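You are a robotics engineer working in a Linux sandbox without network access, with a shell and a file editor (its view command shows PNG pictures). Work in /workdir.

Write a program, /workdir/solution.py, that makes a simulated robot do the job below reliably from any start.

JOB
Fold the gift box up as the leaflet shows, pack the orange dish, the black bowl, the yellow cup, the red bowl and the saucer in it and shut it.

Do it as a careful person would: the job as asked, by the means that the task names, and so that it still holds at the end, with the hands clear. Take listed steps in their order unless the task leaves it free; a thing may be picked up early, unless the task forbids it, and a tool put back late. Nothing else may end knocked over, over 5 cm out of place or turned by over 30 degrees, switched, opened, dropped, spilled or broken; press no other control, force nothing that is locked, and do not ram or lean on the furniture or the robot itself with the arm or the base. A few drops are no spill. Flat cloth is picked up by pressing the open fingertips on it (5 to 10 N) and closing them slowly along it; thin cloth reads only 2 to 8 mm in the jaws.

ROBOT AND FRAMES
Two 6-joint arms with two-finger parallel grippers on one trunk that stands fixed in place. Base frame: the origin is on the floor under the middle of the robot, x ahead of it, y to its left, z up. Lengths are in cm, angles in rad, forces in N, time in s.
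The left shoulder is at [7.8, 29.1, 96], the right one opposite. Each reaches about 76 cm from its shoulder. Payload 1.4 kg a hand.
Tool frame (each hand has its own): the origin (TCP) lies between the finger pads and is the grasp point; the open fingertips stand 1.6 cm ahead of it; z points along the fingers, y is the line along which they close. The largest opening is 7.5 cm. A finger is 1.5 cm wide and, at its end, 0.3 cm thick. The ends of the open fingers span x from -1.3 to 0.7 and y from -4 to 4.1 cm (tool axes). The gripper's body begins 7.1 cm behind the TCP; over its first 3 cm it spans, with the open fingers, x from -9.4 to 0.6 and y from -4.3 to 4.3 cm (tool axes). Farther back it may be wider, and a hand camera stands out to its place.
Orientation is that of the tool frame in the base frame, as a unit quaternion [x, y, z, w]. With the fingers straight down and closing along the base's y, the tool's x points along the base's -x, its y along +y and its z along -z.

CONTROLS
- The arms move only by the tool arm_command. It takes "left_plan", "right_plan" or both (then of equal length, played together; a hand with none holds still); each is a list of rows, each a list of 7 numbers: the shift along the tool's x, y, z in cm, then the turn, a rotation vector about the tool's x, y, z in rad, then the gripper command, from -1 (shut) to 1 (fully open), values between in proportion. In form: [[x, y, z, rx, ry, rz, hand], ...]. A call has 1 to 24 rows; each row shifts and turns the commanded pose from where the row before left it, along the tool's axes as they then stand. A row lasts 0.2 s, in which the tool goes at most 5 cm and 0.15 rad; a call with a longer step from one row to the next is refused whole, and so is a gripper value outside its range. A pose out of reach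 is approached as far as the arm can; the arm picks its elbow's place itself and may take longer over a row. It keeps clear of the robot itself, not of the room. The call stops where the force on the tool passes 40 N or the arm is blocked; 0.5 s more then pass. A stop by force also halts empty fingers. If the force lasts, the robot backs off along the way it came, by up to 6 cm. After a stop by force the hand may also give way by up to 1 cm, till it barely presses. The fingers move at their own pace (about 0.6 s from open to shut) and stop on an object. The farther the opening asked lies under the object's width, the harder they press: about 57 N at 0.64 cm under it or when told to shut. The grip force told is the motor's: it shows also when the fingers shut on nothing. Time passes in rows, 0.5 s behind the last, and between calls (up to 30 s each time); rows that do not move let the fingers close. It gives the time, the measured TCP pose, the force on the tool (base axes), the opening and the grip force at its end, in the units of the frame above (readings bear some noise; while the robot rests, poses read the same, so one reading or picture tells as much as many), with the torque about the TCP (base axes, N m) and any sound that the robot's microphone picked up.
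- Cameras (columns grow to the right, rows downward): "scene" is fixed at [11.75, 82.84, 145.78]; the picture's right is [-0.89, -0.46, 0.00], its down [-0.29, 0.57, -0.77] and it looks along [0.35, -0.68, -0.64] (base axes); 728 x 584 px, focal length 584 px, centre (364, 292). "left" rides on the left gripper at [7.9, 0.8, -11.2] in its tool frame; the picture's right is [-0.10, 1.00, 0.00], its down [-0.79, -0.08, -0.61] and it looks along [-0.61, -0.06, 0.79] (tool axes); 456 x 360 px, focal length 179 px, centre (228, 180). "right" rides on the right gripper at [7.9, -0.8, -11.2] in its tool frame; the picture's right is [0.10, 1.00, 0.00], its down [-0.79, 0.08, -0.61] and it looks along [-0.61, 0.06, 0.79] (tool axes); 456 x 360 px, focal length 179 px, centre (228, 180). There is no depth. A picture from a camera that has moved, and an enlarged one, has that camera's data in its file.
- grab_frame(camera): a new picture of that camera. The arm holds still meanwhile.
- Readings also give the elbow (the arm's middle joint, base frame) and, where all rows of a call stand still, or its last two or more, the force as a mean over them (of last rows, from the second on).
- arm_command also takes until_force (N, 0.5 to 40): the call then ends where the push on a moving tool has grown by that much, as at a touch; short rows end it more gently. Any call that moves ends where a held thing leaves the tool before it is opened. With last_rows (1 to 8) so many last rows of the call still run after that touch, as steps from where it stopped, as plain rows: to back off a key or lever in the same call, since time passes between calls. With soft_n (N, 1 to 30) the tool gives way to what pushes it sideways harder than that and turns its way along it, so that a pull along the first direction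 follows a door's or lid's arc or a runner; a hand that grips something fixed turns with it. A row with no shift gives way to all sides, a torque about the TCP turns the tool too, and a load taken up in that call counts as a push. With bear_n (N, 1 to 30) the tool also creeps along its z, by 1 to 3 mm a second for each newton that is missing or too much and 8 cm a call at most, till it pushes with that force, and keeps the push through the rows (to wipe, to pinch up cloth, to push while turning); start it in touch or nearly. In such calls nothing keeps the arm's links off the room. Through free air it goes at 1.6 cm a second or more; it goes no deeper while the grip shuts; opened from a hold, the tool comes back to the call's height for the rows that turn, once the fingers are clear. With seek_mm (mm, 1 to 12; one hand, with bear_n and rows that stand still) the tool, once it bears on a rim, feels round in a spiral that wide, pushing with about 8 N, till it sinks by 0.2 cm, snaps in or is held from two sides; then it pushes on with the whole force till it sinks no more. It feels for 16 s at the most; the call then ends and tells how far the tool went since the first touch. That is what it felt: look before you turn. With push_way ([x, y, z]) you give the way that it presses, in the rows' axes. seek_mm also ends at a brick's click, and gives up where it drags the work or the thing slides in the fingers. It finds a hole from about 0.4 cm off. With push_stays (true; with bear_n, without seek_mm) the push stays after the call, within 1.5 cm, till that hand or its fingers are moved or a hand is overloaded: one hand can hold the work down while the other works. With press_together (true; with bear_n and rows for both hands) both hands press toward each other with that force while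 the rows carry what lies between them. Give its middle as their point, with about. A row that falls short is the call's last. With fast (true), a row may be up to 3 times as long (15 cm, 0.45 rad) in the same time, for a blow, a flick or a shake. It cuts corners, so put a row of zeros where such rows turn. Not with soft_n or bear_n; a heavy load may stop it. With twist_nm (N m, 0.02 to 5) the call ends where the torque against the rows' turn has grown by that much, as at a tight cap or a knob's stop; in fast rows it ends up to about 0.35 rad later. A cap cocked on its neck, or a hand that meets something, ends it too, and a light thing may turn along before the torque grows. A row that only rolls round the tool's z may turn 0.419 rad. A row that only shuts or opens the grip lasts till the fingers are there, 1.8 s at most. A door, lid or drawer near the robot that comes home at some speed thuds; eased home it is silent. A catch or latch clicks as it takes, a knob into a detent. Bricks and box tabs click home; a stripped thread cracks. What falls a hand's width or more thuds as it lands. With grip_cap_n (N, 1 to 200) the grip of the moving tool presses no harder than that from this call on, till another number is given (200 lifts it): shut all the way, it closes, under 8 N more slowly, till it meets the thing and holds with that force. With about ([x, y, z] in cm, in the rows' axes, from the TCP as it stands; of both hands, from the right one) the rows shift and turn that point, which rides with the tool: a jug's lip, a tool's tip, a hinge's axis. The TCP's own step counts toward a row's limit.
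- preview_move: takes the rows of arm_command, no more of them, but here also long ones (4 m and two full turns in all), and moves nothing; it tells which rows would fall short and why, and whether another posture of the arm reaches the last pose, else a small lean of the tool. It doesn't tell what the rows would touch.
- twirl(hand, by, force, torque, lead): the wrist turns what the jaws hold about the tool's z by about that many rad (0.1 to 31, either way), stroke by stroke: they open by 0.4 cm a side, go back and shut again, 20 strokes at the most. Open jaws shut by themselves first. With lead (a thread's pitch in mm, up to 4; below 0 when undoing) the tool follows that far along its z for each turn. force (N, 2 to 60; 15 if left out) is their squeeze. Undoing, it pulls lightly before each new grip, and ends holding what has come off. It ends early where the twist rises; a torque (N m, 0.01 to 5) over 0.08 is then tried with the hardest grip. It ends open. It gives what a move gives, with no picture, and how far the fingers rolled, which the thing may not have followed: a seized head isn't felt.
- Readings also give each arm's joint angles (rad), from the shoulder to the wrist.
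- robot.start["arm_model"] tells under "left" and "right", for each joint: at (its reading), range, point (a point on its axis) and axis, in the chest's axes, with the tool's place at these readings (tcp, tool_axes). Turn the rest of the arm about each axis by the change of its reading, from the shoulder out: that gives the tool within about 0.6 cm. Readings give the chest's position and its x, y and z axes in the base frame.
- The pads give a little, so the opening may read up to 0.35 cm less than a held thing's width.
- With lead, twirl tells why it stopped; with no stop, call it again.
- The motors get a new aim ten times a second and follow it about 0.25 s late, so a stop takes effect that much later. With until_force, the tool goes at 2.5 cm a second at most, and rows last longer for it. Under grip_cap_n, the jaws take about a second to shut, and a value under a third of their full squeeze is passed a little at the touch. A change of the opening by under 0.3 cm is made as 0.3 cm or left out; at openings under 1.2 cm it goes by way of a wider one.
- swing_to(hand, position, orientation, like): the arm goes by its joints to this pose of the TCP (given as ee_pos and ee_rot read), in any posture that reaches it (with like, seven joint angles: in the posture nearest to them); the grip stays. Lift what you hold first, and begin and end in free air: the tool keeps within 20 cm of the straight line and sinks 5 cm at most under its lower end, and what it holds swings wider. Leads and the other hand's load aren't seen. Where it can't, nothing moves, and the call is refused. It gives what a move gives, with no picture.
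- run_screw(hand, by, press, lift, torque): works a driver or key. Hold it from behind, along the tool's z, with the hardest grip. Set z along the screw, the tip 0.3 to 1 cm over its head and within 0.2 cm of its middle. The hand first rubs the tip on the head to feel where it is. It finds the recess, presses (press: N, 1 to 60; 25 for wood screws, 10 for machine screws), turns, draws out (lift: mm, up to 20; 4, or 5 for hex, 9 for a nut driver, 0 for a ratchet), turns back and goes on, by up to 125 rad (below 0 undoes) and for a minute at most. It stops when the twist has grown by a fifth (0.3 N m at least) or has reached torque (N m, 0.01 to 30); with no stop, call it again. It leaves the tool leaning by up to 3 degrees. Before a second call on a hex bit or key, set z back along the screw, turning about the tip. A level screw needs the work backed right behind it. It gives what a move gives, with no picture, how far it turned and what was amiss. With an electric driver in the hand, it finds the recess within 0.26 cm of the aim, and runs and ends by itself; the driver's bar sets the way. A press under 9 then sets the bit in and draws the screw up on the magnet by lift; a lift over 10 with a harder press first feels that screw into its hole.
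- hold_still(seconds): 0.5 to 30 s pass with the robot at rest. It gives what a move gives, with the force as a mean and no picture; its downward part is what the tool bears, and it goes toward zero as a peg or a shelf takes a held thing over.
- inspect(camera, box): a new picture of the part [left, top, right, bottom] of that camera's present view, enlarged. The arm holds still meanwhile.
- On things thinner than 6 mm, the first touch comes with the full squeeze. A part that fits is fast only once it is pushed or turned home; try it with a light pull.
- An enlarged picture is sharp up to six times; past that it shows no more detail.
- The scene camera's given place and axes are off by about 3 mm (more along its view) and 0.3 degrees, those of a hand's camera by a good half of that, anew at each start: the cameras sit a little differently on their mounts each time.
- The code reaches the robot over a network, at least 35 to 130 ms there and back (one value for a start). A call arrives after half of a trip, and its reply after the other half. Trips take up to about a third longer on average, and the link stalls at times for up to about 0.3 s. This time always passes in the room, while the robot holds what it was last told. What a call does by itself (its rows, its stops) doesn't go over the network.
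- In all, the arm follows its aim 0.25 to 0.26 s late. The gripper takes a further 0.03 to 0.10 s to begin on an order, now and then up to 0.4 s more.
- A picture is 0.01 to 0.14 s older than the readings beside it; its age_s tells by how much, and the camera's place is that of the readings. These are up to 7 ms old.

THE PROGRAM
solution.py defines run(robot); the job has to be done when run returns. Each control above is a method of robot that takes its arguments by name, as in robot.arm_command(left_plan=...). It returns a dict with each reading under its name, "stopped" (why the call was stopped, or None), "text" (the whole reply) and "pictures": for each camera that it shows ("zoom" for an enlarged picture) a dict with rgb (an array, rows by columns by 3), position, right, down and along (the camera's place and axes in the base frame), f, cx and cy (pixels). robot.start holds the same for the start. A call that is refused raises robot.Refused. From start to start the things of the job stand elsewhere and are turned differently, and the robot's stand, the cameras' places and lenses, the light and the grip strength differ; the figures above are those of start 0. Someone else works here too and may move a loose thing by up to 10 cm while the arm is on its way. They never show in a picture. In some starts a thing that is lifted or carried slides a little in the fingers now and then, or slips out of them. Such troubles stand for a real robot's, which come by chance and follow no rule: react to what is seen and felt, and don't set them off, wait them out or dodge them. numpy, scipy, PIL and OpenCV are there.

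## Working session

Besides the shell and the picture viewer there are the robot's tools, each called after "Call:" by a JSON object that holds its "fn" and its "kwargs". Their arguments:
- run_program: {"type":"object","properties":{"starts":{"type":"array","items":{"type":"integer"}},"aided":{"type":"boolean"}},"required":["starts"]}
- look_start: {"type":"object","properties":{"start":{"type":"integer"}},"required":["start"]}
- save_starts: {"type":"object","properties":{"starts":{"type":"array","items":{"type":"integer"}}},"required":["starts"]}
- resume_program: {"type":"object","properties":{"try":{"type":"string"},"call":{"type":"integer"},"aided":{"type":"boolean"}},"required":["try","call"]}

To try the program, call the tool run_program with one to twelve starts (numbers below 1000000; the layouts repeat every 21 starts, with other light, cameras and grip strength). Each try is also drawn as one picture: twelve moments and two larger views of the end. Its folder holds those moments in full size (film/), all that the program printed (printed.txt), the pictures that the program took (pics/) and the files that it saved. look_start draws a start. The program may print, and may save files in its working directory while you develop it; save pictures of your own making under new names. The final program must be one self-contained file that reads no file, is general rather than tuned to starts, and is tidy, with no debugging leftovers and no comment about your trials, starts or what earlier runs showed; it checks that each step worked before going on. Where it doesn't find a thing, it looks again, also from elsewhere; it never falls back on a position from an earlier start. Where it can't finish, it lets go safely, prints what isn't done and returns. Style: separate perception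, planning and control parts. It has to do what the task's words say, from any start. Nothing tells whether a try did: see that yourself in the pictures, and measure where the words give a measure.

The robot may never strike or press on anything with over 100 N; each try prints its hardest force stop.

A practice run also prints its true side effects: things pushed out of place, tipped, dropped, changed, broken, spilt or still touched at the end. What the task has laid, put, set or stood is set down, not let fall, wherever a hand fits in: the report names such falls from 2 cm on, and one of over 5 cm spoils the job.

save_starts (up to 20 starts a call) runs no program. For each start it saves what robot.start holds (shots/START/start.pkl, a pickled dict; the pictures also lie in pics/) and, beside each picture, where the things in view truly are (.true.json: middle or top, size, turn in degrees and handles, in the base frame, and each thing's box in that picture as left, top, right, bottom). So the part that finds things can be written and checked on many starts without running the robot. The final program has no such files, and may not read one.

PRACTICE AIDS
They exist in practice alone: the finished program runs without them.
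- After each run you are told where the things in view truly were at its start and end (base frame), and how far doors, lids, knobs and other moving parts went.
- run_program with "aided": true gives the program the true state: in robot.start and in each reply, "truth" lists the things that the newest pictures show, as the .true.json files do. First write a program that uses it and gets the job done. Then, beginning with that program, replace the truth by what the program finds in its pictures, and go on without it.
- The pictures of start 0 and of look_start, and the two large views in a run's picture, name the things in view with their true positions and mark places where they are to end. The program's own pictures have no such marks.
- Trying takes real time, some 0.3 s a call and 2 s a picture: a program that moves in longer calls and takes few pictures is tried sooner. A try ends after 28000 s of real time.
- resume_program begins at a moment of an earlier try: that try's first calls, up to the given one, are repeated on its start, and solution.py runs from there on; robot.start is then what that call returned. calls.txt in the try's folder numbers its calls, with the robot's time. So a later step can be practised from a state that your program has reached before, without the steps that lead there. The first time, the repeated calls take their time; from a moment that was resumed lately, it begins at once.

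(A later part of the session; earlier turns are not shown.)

```bash
cd /workdir; ls; wc -l src/*.py; cat src/a_head.py; cat src/b_models.py
```

```text
__pycache__
dev
pics
runs
shots
solution.py
src
src_bak1
src_bak2
start0
tmp
    84 src/a_head.py
   359 src/b_models.py
   435 src/c_see.py
   136 src/c_see2.py
   800 src/d_plan.py
   405 src/d_plan2.py
   223 src/e_control.py
   581 src/f_job.py
  3023 total
"""Fold a mailer box from its flat blank, pack five dishes in it and shut it.

Parts: models (arm, hand, box), perception, planning, control and the job itself.
Lengths are in cm, forces in N and angles in rad unless a name or a comment says degrees.
"""
import itertools
import math
from collections import Counter

import cv2
import numpy as np
from scipy.ndimage import uniform_filter
from scipy.spatial import ConvexHull, cKDTree
from scipy.spatial.transform import Rotation

TABLE = 74.0
UP = np.array([0.0, 0.0, 1.0])
HANDS = {"left": 1.0, "right": -1.0}
OTHER = {"left": "right", "right": "left"}
DEG = math.pi / 180
SQUARE = math.pi / 2


class Failed(Exception):
    """The job can't be finished."""


class Setback(Exception):
    """A step has gone wrong and has to be planned anew."""


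class Changed(Setback):
    """Things aren't as the plan took them to be."""


def vec(*values):
    return np.array(values, float)


def unit(v):
    v = np.asarray(v, float)
    return v / np.linalg.norm(v)


def turn(rotvec):
    """Rotation matrix of a rotation vector."""
    return cv2.Rodrigues(np.asarray(rotvec, float))[0]


def rotvec_of(matrix):
    return Rotation.from_matrix(matrix).as_rotvec()


def rx(a):
    return turn((a, 0, 0))


def ry(a):
    return turn((0, a, 0))


def rz(a):
    return turn((0, 0, a))


def axes(z, x):
    """Orientation with the given z axis and its x axis as near to x as can be."""
    z = unit(z)
    x = unit(np.asarray(x, float) - np.dot(x, z) * z)
    return np.stack([x, np.cross(z, x), z], 1)


def dot(a, b):
    return (a * b).sum(-1)


def steps(first, last, step):
    """Evenly spaced values after first, up to last, at most a step apart."""
    return np.linspace(first, last, math.ceil(abs(last - first) / step + 1e-6) + 1)[1:]


def wrap(a):
    return (a + math.pi) % (2 * math.pi) - math.pi


# ======================================================================================
# Models: the arm and the hand
# ======================================================================================

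JOINT_LOW = vec(-2.583, -1.536, 0.39, -1.536, 0.035, -2.059)
JOINT_HIGH = vec(3.019, 2.059, 3.054, 1.536, 3.107, 2.059)
JOINT_STIFFNESS = vec(80, 80, 80, 10, 10, 10)               # N m / rad
JOINT_SLACK = vec(4.0, 17.0, 6.0, 11.0, 8.5, 5.0) / 1000    # lag that friction causes
UPPER_ARM = 26.4
FOREARM = math.hypot(24.5, 6.0)
FOREARM_KINK = math.atan2(6.0, 24.5)
WRIST_LINK = 7.4
WRIST_TO_TCP = vec(4.4, 0, 16.63)
FULL_OPENING = 7.5
TIP = vec(0.15, 0, 1.6)                                     # between the fingertips, tool frame
CAMERA_PLACE = vec(7.9, 0, -11.2)
CLEAR_SIGHT = vec(-0.38, 0, 0.92)                           # from the camera, past the fingertips


def arm_base(hand):
    return vec(6, 30 * HANDS[hand], 96)


def arm_plane(heading):
    """The outward and the sideways direction of an arm."""
    cos, sin = np.cos(heading), np.sin(heading)
    return np.stack([cos, sin, 0 * cos], -1), np.stack([-sin, cos, 0 * cos], -1)


def arm_chain(hand, q):
    """TCP, tool orientation, and the shoulder, elbow and two wrist points, of one or many postures."""
    s = HANDS[hand]
    out, side = arm_plane(-s * q[..., 0])

    def ahead(pitch):
        return np.cos(pitch)[..., None] * out - np.sin(pitch)[..., None] * UP

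    forearm = q[..., 1] + q[..., 2] - SQUARE
    hand_pitch = forearm + q[..., 3]
    shoulder = arm_base(hand) + 2 * out
    elbow = shoulder + UPPER_ARM * ahead(q[..., 1] - SQUARE)
    pitch = elbow + FOREARM * ahead(forearm - FOREARM_KINK)
    wrist = pitch + WRIST_LINK * ahead(hand_pitch)
    yaw, roll = s * (q[..., 4:5] - SQUARE), -s * q[..., 5:6]
    z = np.cos(yaw) * ahead(hand_pitch) + np.sin(yaw) * side
    y = (np.cos(roll) * (np.cos(yaw) * side - np.sin(yaw) * ahead(hand_pitch))
         + np.sin(roll) * ahead(hand_pitch - SQUARE))
    rot = np.stack([np.cross(y, z), y, z], -1)
    return wrist + rot @ WRIST_TO_TCP, rot, (shoulder, elbow, pitch, wrist)


def forward(hand, q):
    return arm_chain(hand, q)[:2]


def inverse(hand, tcp, rot):
    """Joint angles for one or many tool poses; NaN beyond the arm's length."""
    s = HANDS[hand]
    d = tcp - rot @ WRIST_TO_TCP - arm_base(hand)
    heading = np.arctan2(d[..., 1], d[..., 0])
    out, side = arm_plane(heading)
    y, z = rot[..., 1], rot[..., 2]
    pitch = wrap(np.arctan2(-z[..., 2], dot(z, out)) - SQUARE) + SQUARE
    yaw = np.arcsin(np.clip(dot(z, side), -1, 1))
    cos, sin = np.cos(pitch), np.sin(pitch)
    roll = np.arctan2(dot(y, out) * sin + y[..., 2] * cos,
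                      dot(y, side) * np.cos(yaw) + (y[..., 2] * sin - dot(y, out) * cos) * np.sin(yaw))
    far, up = dot(d, out) - 2 - WRIST_LINK * cos, d[..., 2] + WRIST_LINK * sin
    c = (far ** 2 + up ** 2 - UPPER_ARM ** 2 - FOREARM ** 2) / (2 * UPPER_ARM * FOREARM)
    bend = np.arccos(np.where(np.abs(c) <= 1, c, np.nan))
    q2 = np.arctan2(far, up) - np.arctan2(FOREARM * np.sin(bend), UPPER_ARM + FOREARM * c)
    q3 = bend + FOREARM_KINK
    return np.stack([-s * heading, q2, q3, pitch - (q2 + q3 - SQUARE), SQUARE + s * yaw, -s * roll], -1)


def joint_margin(q):
    """Distance of the nearest joint from its limit; negative when the pose is out of reach."""
    return np.nan_to_num(np.minimum(q - JOINT_LOW, JOINT_HIGH - q).min(-1), nan=-1.0)


def jacobian(hand, q, point):
    """Velocity of a point riding on the tool (cm) and the tool's spin, per joint (6 x 6)."""
    s = HANDS[hand]
    _, rot, (shoulder, elbow, pitch, wrist) = arm_chain(hand, q)
    side = arm_plane(-s * q[..., 0])[1]
    across = np.cross(wrist - pitch, side) / WRIST_LINK
    spin = np.stack([0 * side - s * UP, side, side, side, s * across, -s * rot[..., 2]], -2)
    at = np.stack([0 * side + arm_base(hand), shoulder, elbow, pitch, wrist, wrist], -2)
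    return np.concatenate([np.cross(spin, point[..., None, :] - at), spin], -1).swapaxes(-1, -2)


def give(hand, q, point, force, moment):
    """How far the soft joints have to be commanded beyond q to exert a load (moment in N cm)."""
    load = np.concatenate([force, moment], -1)
    return dot(jacobian(hand, q, point).swapaxes(-1, -2), load[..., None, :]) / 100 / JOINT_STIFFNESS


def corners(xs, ys, zs):
    return np.array([(x, y, z) for x in xs for y in ys for z in zs], float)


def hand_hulls(opening):
    """The hand as convex point sets in its tool frame: two fingers of four parts, body and camera."""
    sections = [(1.6, -0.4, 0.25), (-1.0, -3.0, 1.0), (-3.4, -5.6, 2.1), (-5.0, -9.6, 2.6),
                (-7.1, -9.6, 2.2)]              # along a finger: z, least x, thickness
    hulls = []
    for side in (-1, 1):
        rings = [corners((x, 0.7), (side * opening / 2, side * (opening / 2 + t)), (z,))
                 for z, x, t in sections]
        hulls += [np.vstack(pair) for pair in zip(rings, rings[1:])]
    hulls.append(corners((-9.4, 0.7), (-4.4, 4.4), (-7.1, -10.1)))
    hulls.append(np.array([(3.0 * math.cos(a) - 4.4, 3.0 * math.sin(a), z)
                           for a in np.arange(8) * math.pi / 4 for z in (-10, -20)]))
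    hulls.append(corners((-1.5, 7.0), (-1.5, 1.5), (-12.2, -13.8)))
    hulls.append(corners((6.6, 10.0), (-2.2, 2.2), (-10.3, -13.8)))
    return hulls


def lowest_tip(tcp, rot, opening):
    return tcp[2] + (np.vstack(hand_hulls(opening)[:8:4]) @ rot[2]).min()


def wrist_motor(hand, q, pitch, wrist):
    """The far end of the motor that stands out from the wrist."""
    return wrist + np.cross(wrist - pitch, arm_plane(-HANDS[hand] * q[..., 0])[1])


def link_hulls(hand, q):
    """Upper arm, forearm, wrist and its motor as convex point sets in the base frame."""
    joints = arm_chain(hand, q)[2]
    joints += (wrist_motor(hand, q, *joints[2:]),)
    ball = np.vstack([np.eye(3), -np.eye(3), corners((-1, 1), (-1, 1), (-1, 1)) * 0.6])
    return [np.vstack([a + ball * radius, b + ball * radius])
            for a, b, radius in zip(joints, joints[1:], (6.5, 6.5, 4.5, 3.4))]


HAND_BALLS = np.array([(0, 0, 0.3, 1.3), (-1.8, 0, -2.6, 2.6), (-2, 2, -7.6, 3.4), (-2, -2, -7.6, 3.4),
                       (-7, 2, -7.6, 3.4), (-7, -2, -7.6, 3.4), (-4.4, 0, -12, 3.4), (-4.4, 0, -17, 3.8),
                       (3, 0, -13, 1.9), (8.3, 0, -12, 2.8)])


def arm_balls(hand, q, opening=0.0):
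    """Centres and radii of balls that stand for the arm in one or many postures."""
    tcp, rot, (shoulder, elbow, pitch, wrist) = arm_chain(hand, q)
    spread = vec(0, opening / 2, 0, 0)
    balls = np.vstack([HAND_BALLS[:2] - spread, HAND_BALLS[:2] + spread, HAND_BALLS[2:]])
    motor = wrist_motor(hand, q, pitch, wrist)
    centres = [tcp + rot @ ball[:3] for ball in balls] + [motor, (motor + wrist) / 2, wrist, pitch]
    centres += [pitch + k / 4 * (elbow - pitch) for k in (1, 2, 3, 4)]
    centres += [elbow + k / 3 * (shoulder - elbow) for k in (1, 2)]
    return np.stack(centres, -2), np.concatenate([balls[:, 3], [3, 3.2, 4.2, 4.5, 5, 5.5, 6, 6.5, 6.5, 6.5]])


# ======================================================================================
# Models: the box
# ======================================================================================
# Box frame: origin on the table under the middle of the floor, y toward the lid, z up.
# "Near" panels lie at negative x, "far" ones at positive x.  A crease reads 0 when flat.

CARD = 0.3
CREASE_STRENGTH = 1.2           # N cm for each cm of a crease that yields
CREASE_YIELD = 13 * DEG         # a crease keeps nothing of a fold up to this angle
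CREASE_KEEPS = 0.655            # and about this share of what goes beyond it


class Panel:
    def __init__(self, name, parent, hinge, outward, outline):
        self.name, self.parent = name, parent
        self.hinge = vec(*hinge, 0)
        self.outward = vec(*outward, 0)
        self.axis = np.cross(self.outward, UP)
        self.outline = np.array(outline, float)
        self.length = float(((self.outline - hinge) @ outward).max())
        self.strength = CREASE_STRENGTH * np.ptp((self.outline - hinge) @ self.axis[:2])


def mirrored(half):
    return half + [(-x, y) for x, y in half[::-1]]


def blank_panels():
    """The panels of the blank as it lies flat, parents first."""
    panels = [
        Panel("floor", None, (0, 0), (0, 1), mirrored([(8.15, -8.67), (8.15, 8.66)])),
        Panel("front wall", "floor", (0, -8.67), (0, -1), mirrored([(8.33, -8.67), (8.33, -13.77)])),
        Panel("wall top", "front wall", (0, -13.77), (0, -1), mirrored([(7.9, -13.77), (7.9, -14.45)])),
        Panel("inner wall", "wall top", (0, -14.45), (0, -1),
              mirrored([(7.9, -14.45), (7.6, -19.33), (6.25, -19.33), (6.1, -19.65), (2.9, -19.65),
                        (2.75, -19.33)])),
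        Panel("back wall", "floor", (0, 8.66), (0, 1), mirrored([(8.17, 8.66), (8.17, 13.74)])),
        Panel("lid", "back wall", (0, 13.74), (0, 1), mirrored([(7.7, 13.74), (7.7, 30.05)])),
        Panel("flap", "lid", (0, 30.05), (0, 1), mirrored([(7.25, 30.05), (6.05, 34.3)])),
    ]
    for side, s in (("near", -1), ("far", 1)):
        for name, parent, hinge, outward, outline in (
                ("side", "floor", (8.15, 0), (1, 0),
                 [(8.15, -8.32), (13.27, -8.32), (13.27, 8.32), (8.15, 8.32)]),
                ("front ear", side + " side", (10.8, -8.32), (0, -1),
                 [(8.48, -8.32), (13.07, -8.32), (13.07, -12.35), (12.1, -14.3), (8.48, -14.3)]),
                ("back ear", side + " side", (10.8, 8.32), (0, 1),
                 [(8.48, 8.32), (13.07, 8.32), (13.07, 12.2), (12.1, 14.1), (8.48, 14.1)]),
                ("wing", "lid", (7.7, 22), (1, 0),
                 [(7.7, 29.38), (12.0, 27.75), (12.0, 19.1), (11.1, 17.3), (10.3, 16.05),
                  (9.44, 15.1), (8.6, 14.6), (7.7, 14.44)])):
            panels.append(Panel(f"{side} {name}", parent, (s * hinge[0], hinge[1]),
                                (s * outward[0], outward[1]), [(s * x, y) for x, y in outline]))
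    return {p.name: p for p in panels}


PANELS = blank_panels()
NAMES = list(PANELS)
SLOTS = [[(s * x, y) for x, y in ((2.67, -7.8), (6.34, -7.8), (6.34, -8.25), (2.67, -8.25))]
         for s in (-1, 1)]


def creases_of(name):
    return ["wall top", "inner wall"] if name == "inner wall" else [name]


def kept_angle(name, peak):
    """The angle that a panel springs back to from its farthest fold."""
    return CREASE_KEEPS * max(0.0, peak - CREASE_YIELD * len(creases_of(name)))


def peak_for(name, angle):
    return angle / CREASE_KEEPS + CREASE_YIELD * len(creases_of(name))


def crease_moment(name, angle, rest):
    """What it takes to hold a panel at an angle, when it lay at rest at another."""
    return PANELS[name].strength * min(1.0, (angle - rest) / (peak_for(name, rest) - rest))


class Box:
    """Where the box stands, how far each crease is folded, whether the tabs are home and what lies where in it."""

    def __init__(self, x, y, yaw, angles=None, locked=False, contents=()):
        self.x, self.y, self.yaw = x, y, yaw
        self.angles = dict(angles or dict.fromkeys(NAMES[1:], 0.0))
        self.locked, self.contents = locked, dict(contents)

    @property
    def place(self):
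        return vec(self.x, self.y, self.yaw)

    def copy(self, **changes):
        box = self.placed(*self.place)
        box.angles.update(changes)
        return box

    def fold(self, name):
        """A panel's angle; the inner wall's is taken over both creases at the top of the front wall."""
        return sum(self.angles[crease] for crease in creases_of(name))

    def folded(self, name, angle):
        return self.copy(**dict.fromkeys(creases_of(name), angle / len(creases_of(name))))

    def placed(self, x, y, yaw):
        return Box(x, y, yaw, self.angles, self.locked, self.contents)

    @property
    def rot(self):
        return rz(self.yaw)

    def point(self, local):
        return vec(self.x, self.y, TABLE) + self.rot @ np.asarray(local, float)

    def local(self, point):
        return (np.asarray(point, float) - vec(self.x, self.y, TABLE)) @ self.rot

    def frames(self):
        """Per panel (R, t), taking points of the flat blank's middle plane to the base frame."""
        frames = {"floor": (self.rot, vec(self.x, self.y, TABLE + CARD / 2))}
        for name in NAMES[1:]:
            panel = PANELS[name]
            rot, shift = frames[panel.parent]
            own = turn(panel.axis * self.angles[name])
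            frames[name] = (rot @ own, shift + rot @ (panel.hinge - own @ panel.hinge))
        return frames

    def hinge(self, name):
        """A crease's middle, its axis, and the outward and upward ways of its panel at angle 0."""
        panel = PANELS[name]
        rot, shift = self.frames()[panel.parent]
        return rot @ panel.hinge + shift, rot @ panel.axis, rot @ panel.outward, rot[:, 2]


def inside(outline, points):
    """Which of the 2-d points lie in the polygon."""
    a, b = outline[None], np.roll(outline, -1, 0)[None]
    x, y = points[:, :1], points[:, 1:2]
    spans = (a[..., 1] > y) != (b[..., 1] > y)
    cross = a[..., 0] + (y - a[..., 1]) * (b[..., 0] - a[..., 0]) / (b[..., 1] - a[..., 1] + 1e-12)
    return (spans & (x < cross)).sum(1) % 2 == 1


def card_samples(spacing=1.1):
    """Points all over the flat blank, with the index of the panel that each lies on."""
    rows = []
    for k, panel in enumerate(PANELS.values()):
        low, high = panel.outline.min(0), panel.outline.max(0)
        grid = np.array(list(itertools.product(np.arange(low[0] + 0.6, high[0], spacing),
                                               np.arange(low[1] + 0.6, high[1], spacing))))
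        rim = [a + (b - a) * part for a, b in zip(panel.outline, np.roll(panel.outline, -1, 0))
               for part in steps(0, 1, 0.7 / np.linalg.norm(b - a))]
        rows += [(k, x, y, 0) for x, y in (*grid[inside(panel.outline, grid)], *rim)]
    rows = np.array(rows)
    return rows[:, 0].astype(int), rows[:, 1:]


CARD_PANEL, CARD_POINT = card_samples()


def card_points(box):
    frames = box.frames()
    rots, shifts = (np.array([frames[name][k] for name in NAMES]) for k in (0, 1))
    return np.einsum("nij,nj->ni", rots[CARD_PANEL], CARD_POINT) + shifts[CARD_PANEL]


# ======================================================================================
# Models: the dishes and the leaflet
# ======================================================================================

class Dish:
    """A round dish.  Its colour is log(R / G), log(B / G) and the log of its brightness over the table's."""

    def __init__(self, name, diameter, height, foot, colour, spread):
        self.name, self.radius, self.height = name, diameter / 2, height
        self.colour, self.spread = vec(*colour), vec(*spread)
        self.flare = math.atan2((diameter - foot) / 2, height)
        circle = arm_plane(np.arange(20) * math.pi / 10)[0]
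        self.points = np.vstack([circle * self.radius + height * UP, circle * foot / 2,
                                 circle * (0.3 * diameter + 0.2 * foot) + height / 2 * UP])


DISHES = {dish.name: dish for dish in (
    Dish("orange dish", 5.0, 1.9, 3.2, (0.57, -0.5, -0.2), (0.14, 0.14, 0.35)),
    Dish("black bowl", 4.4, 2.0, 2.4, (0.08, -0.08, -0.95), (0.07, 0.07, 0.4)),
    Dish("yellow cup", 4.0, 2.2, 3.5, (0.29, -0.87, -0.35), (0.1, 0.25, 0.45)),
    Dish("red bowl", 4.8, 2.0, 2.8, (0.84, -0.18, -0.45), (0.2, 0.09, 0.35)),
    Dish("saucer", 5.4, 1.6, 4.0, (0.08, -0.14, 0.46), (0.05, 0.05, 0.22)))}


class Leaflet:
    """A board that leans back on a stand."""

    WIDTH, HEIGHT, LEAN, DEPTH = 42.6, 30.0, 30 * DEG, 17.0

    def __init__(self, x, y, yaw):
        self.foot, self.rot = vec(x, y, TABLE), rz(yaw) @ ry(self.LEAN)
        sides = (-self.WIDTH / 2, self.WIDTH / 2)
        self.hull = self.foot + np.vstack([corners((0,), sides, (0, self.HEIGHT)) @ self.rot.T,
                                           corners((self.DEPTH,), sides, (0,)) @ rz(yaw).T])

    def distance(self, points):
        local = (points - self.foot) @ self.rot
        return np.linalg.norm(local - np.clip(local, (0, -self.WIDTH / 2, 0), (self.DEPTH, self.WIDTH / 2, self.HEIGHT)),
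                              axis=-1)
```

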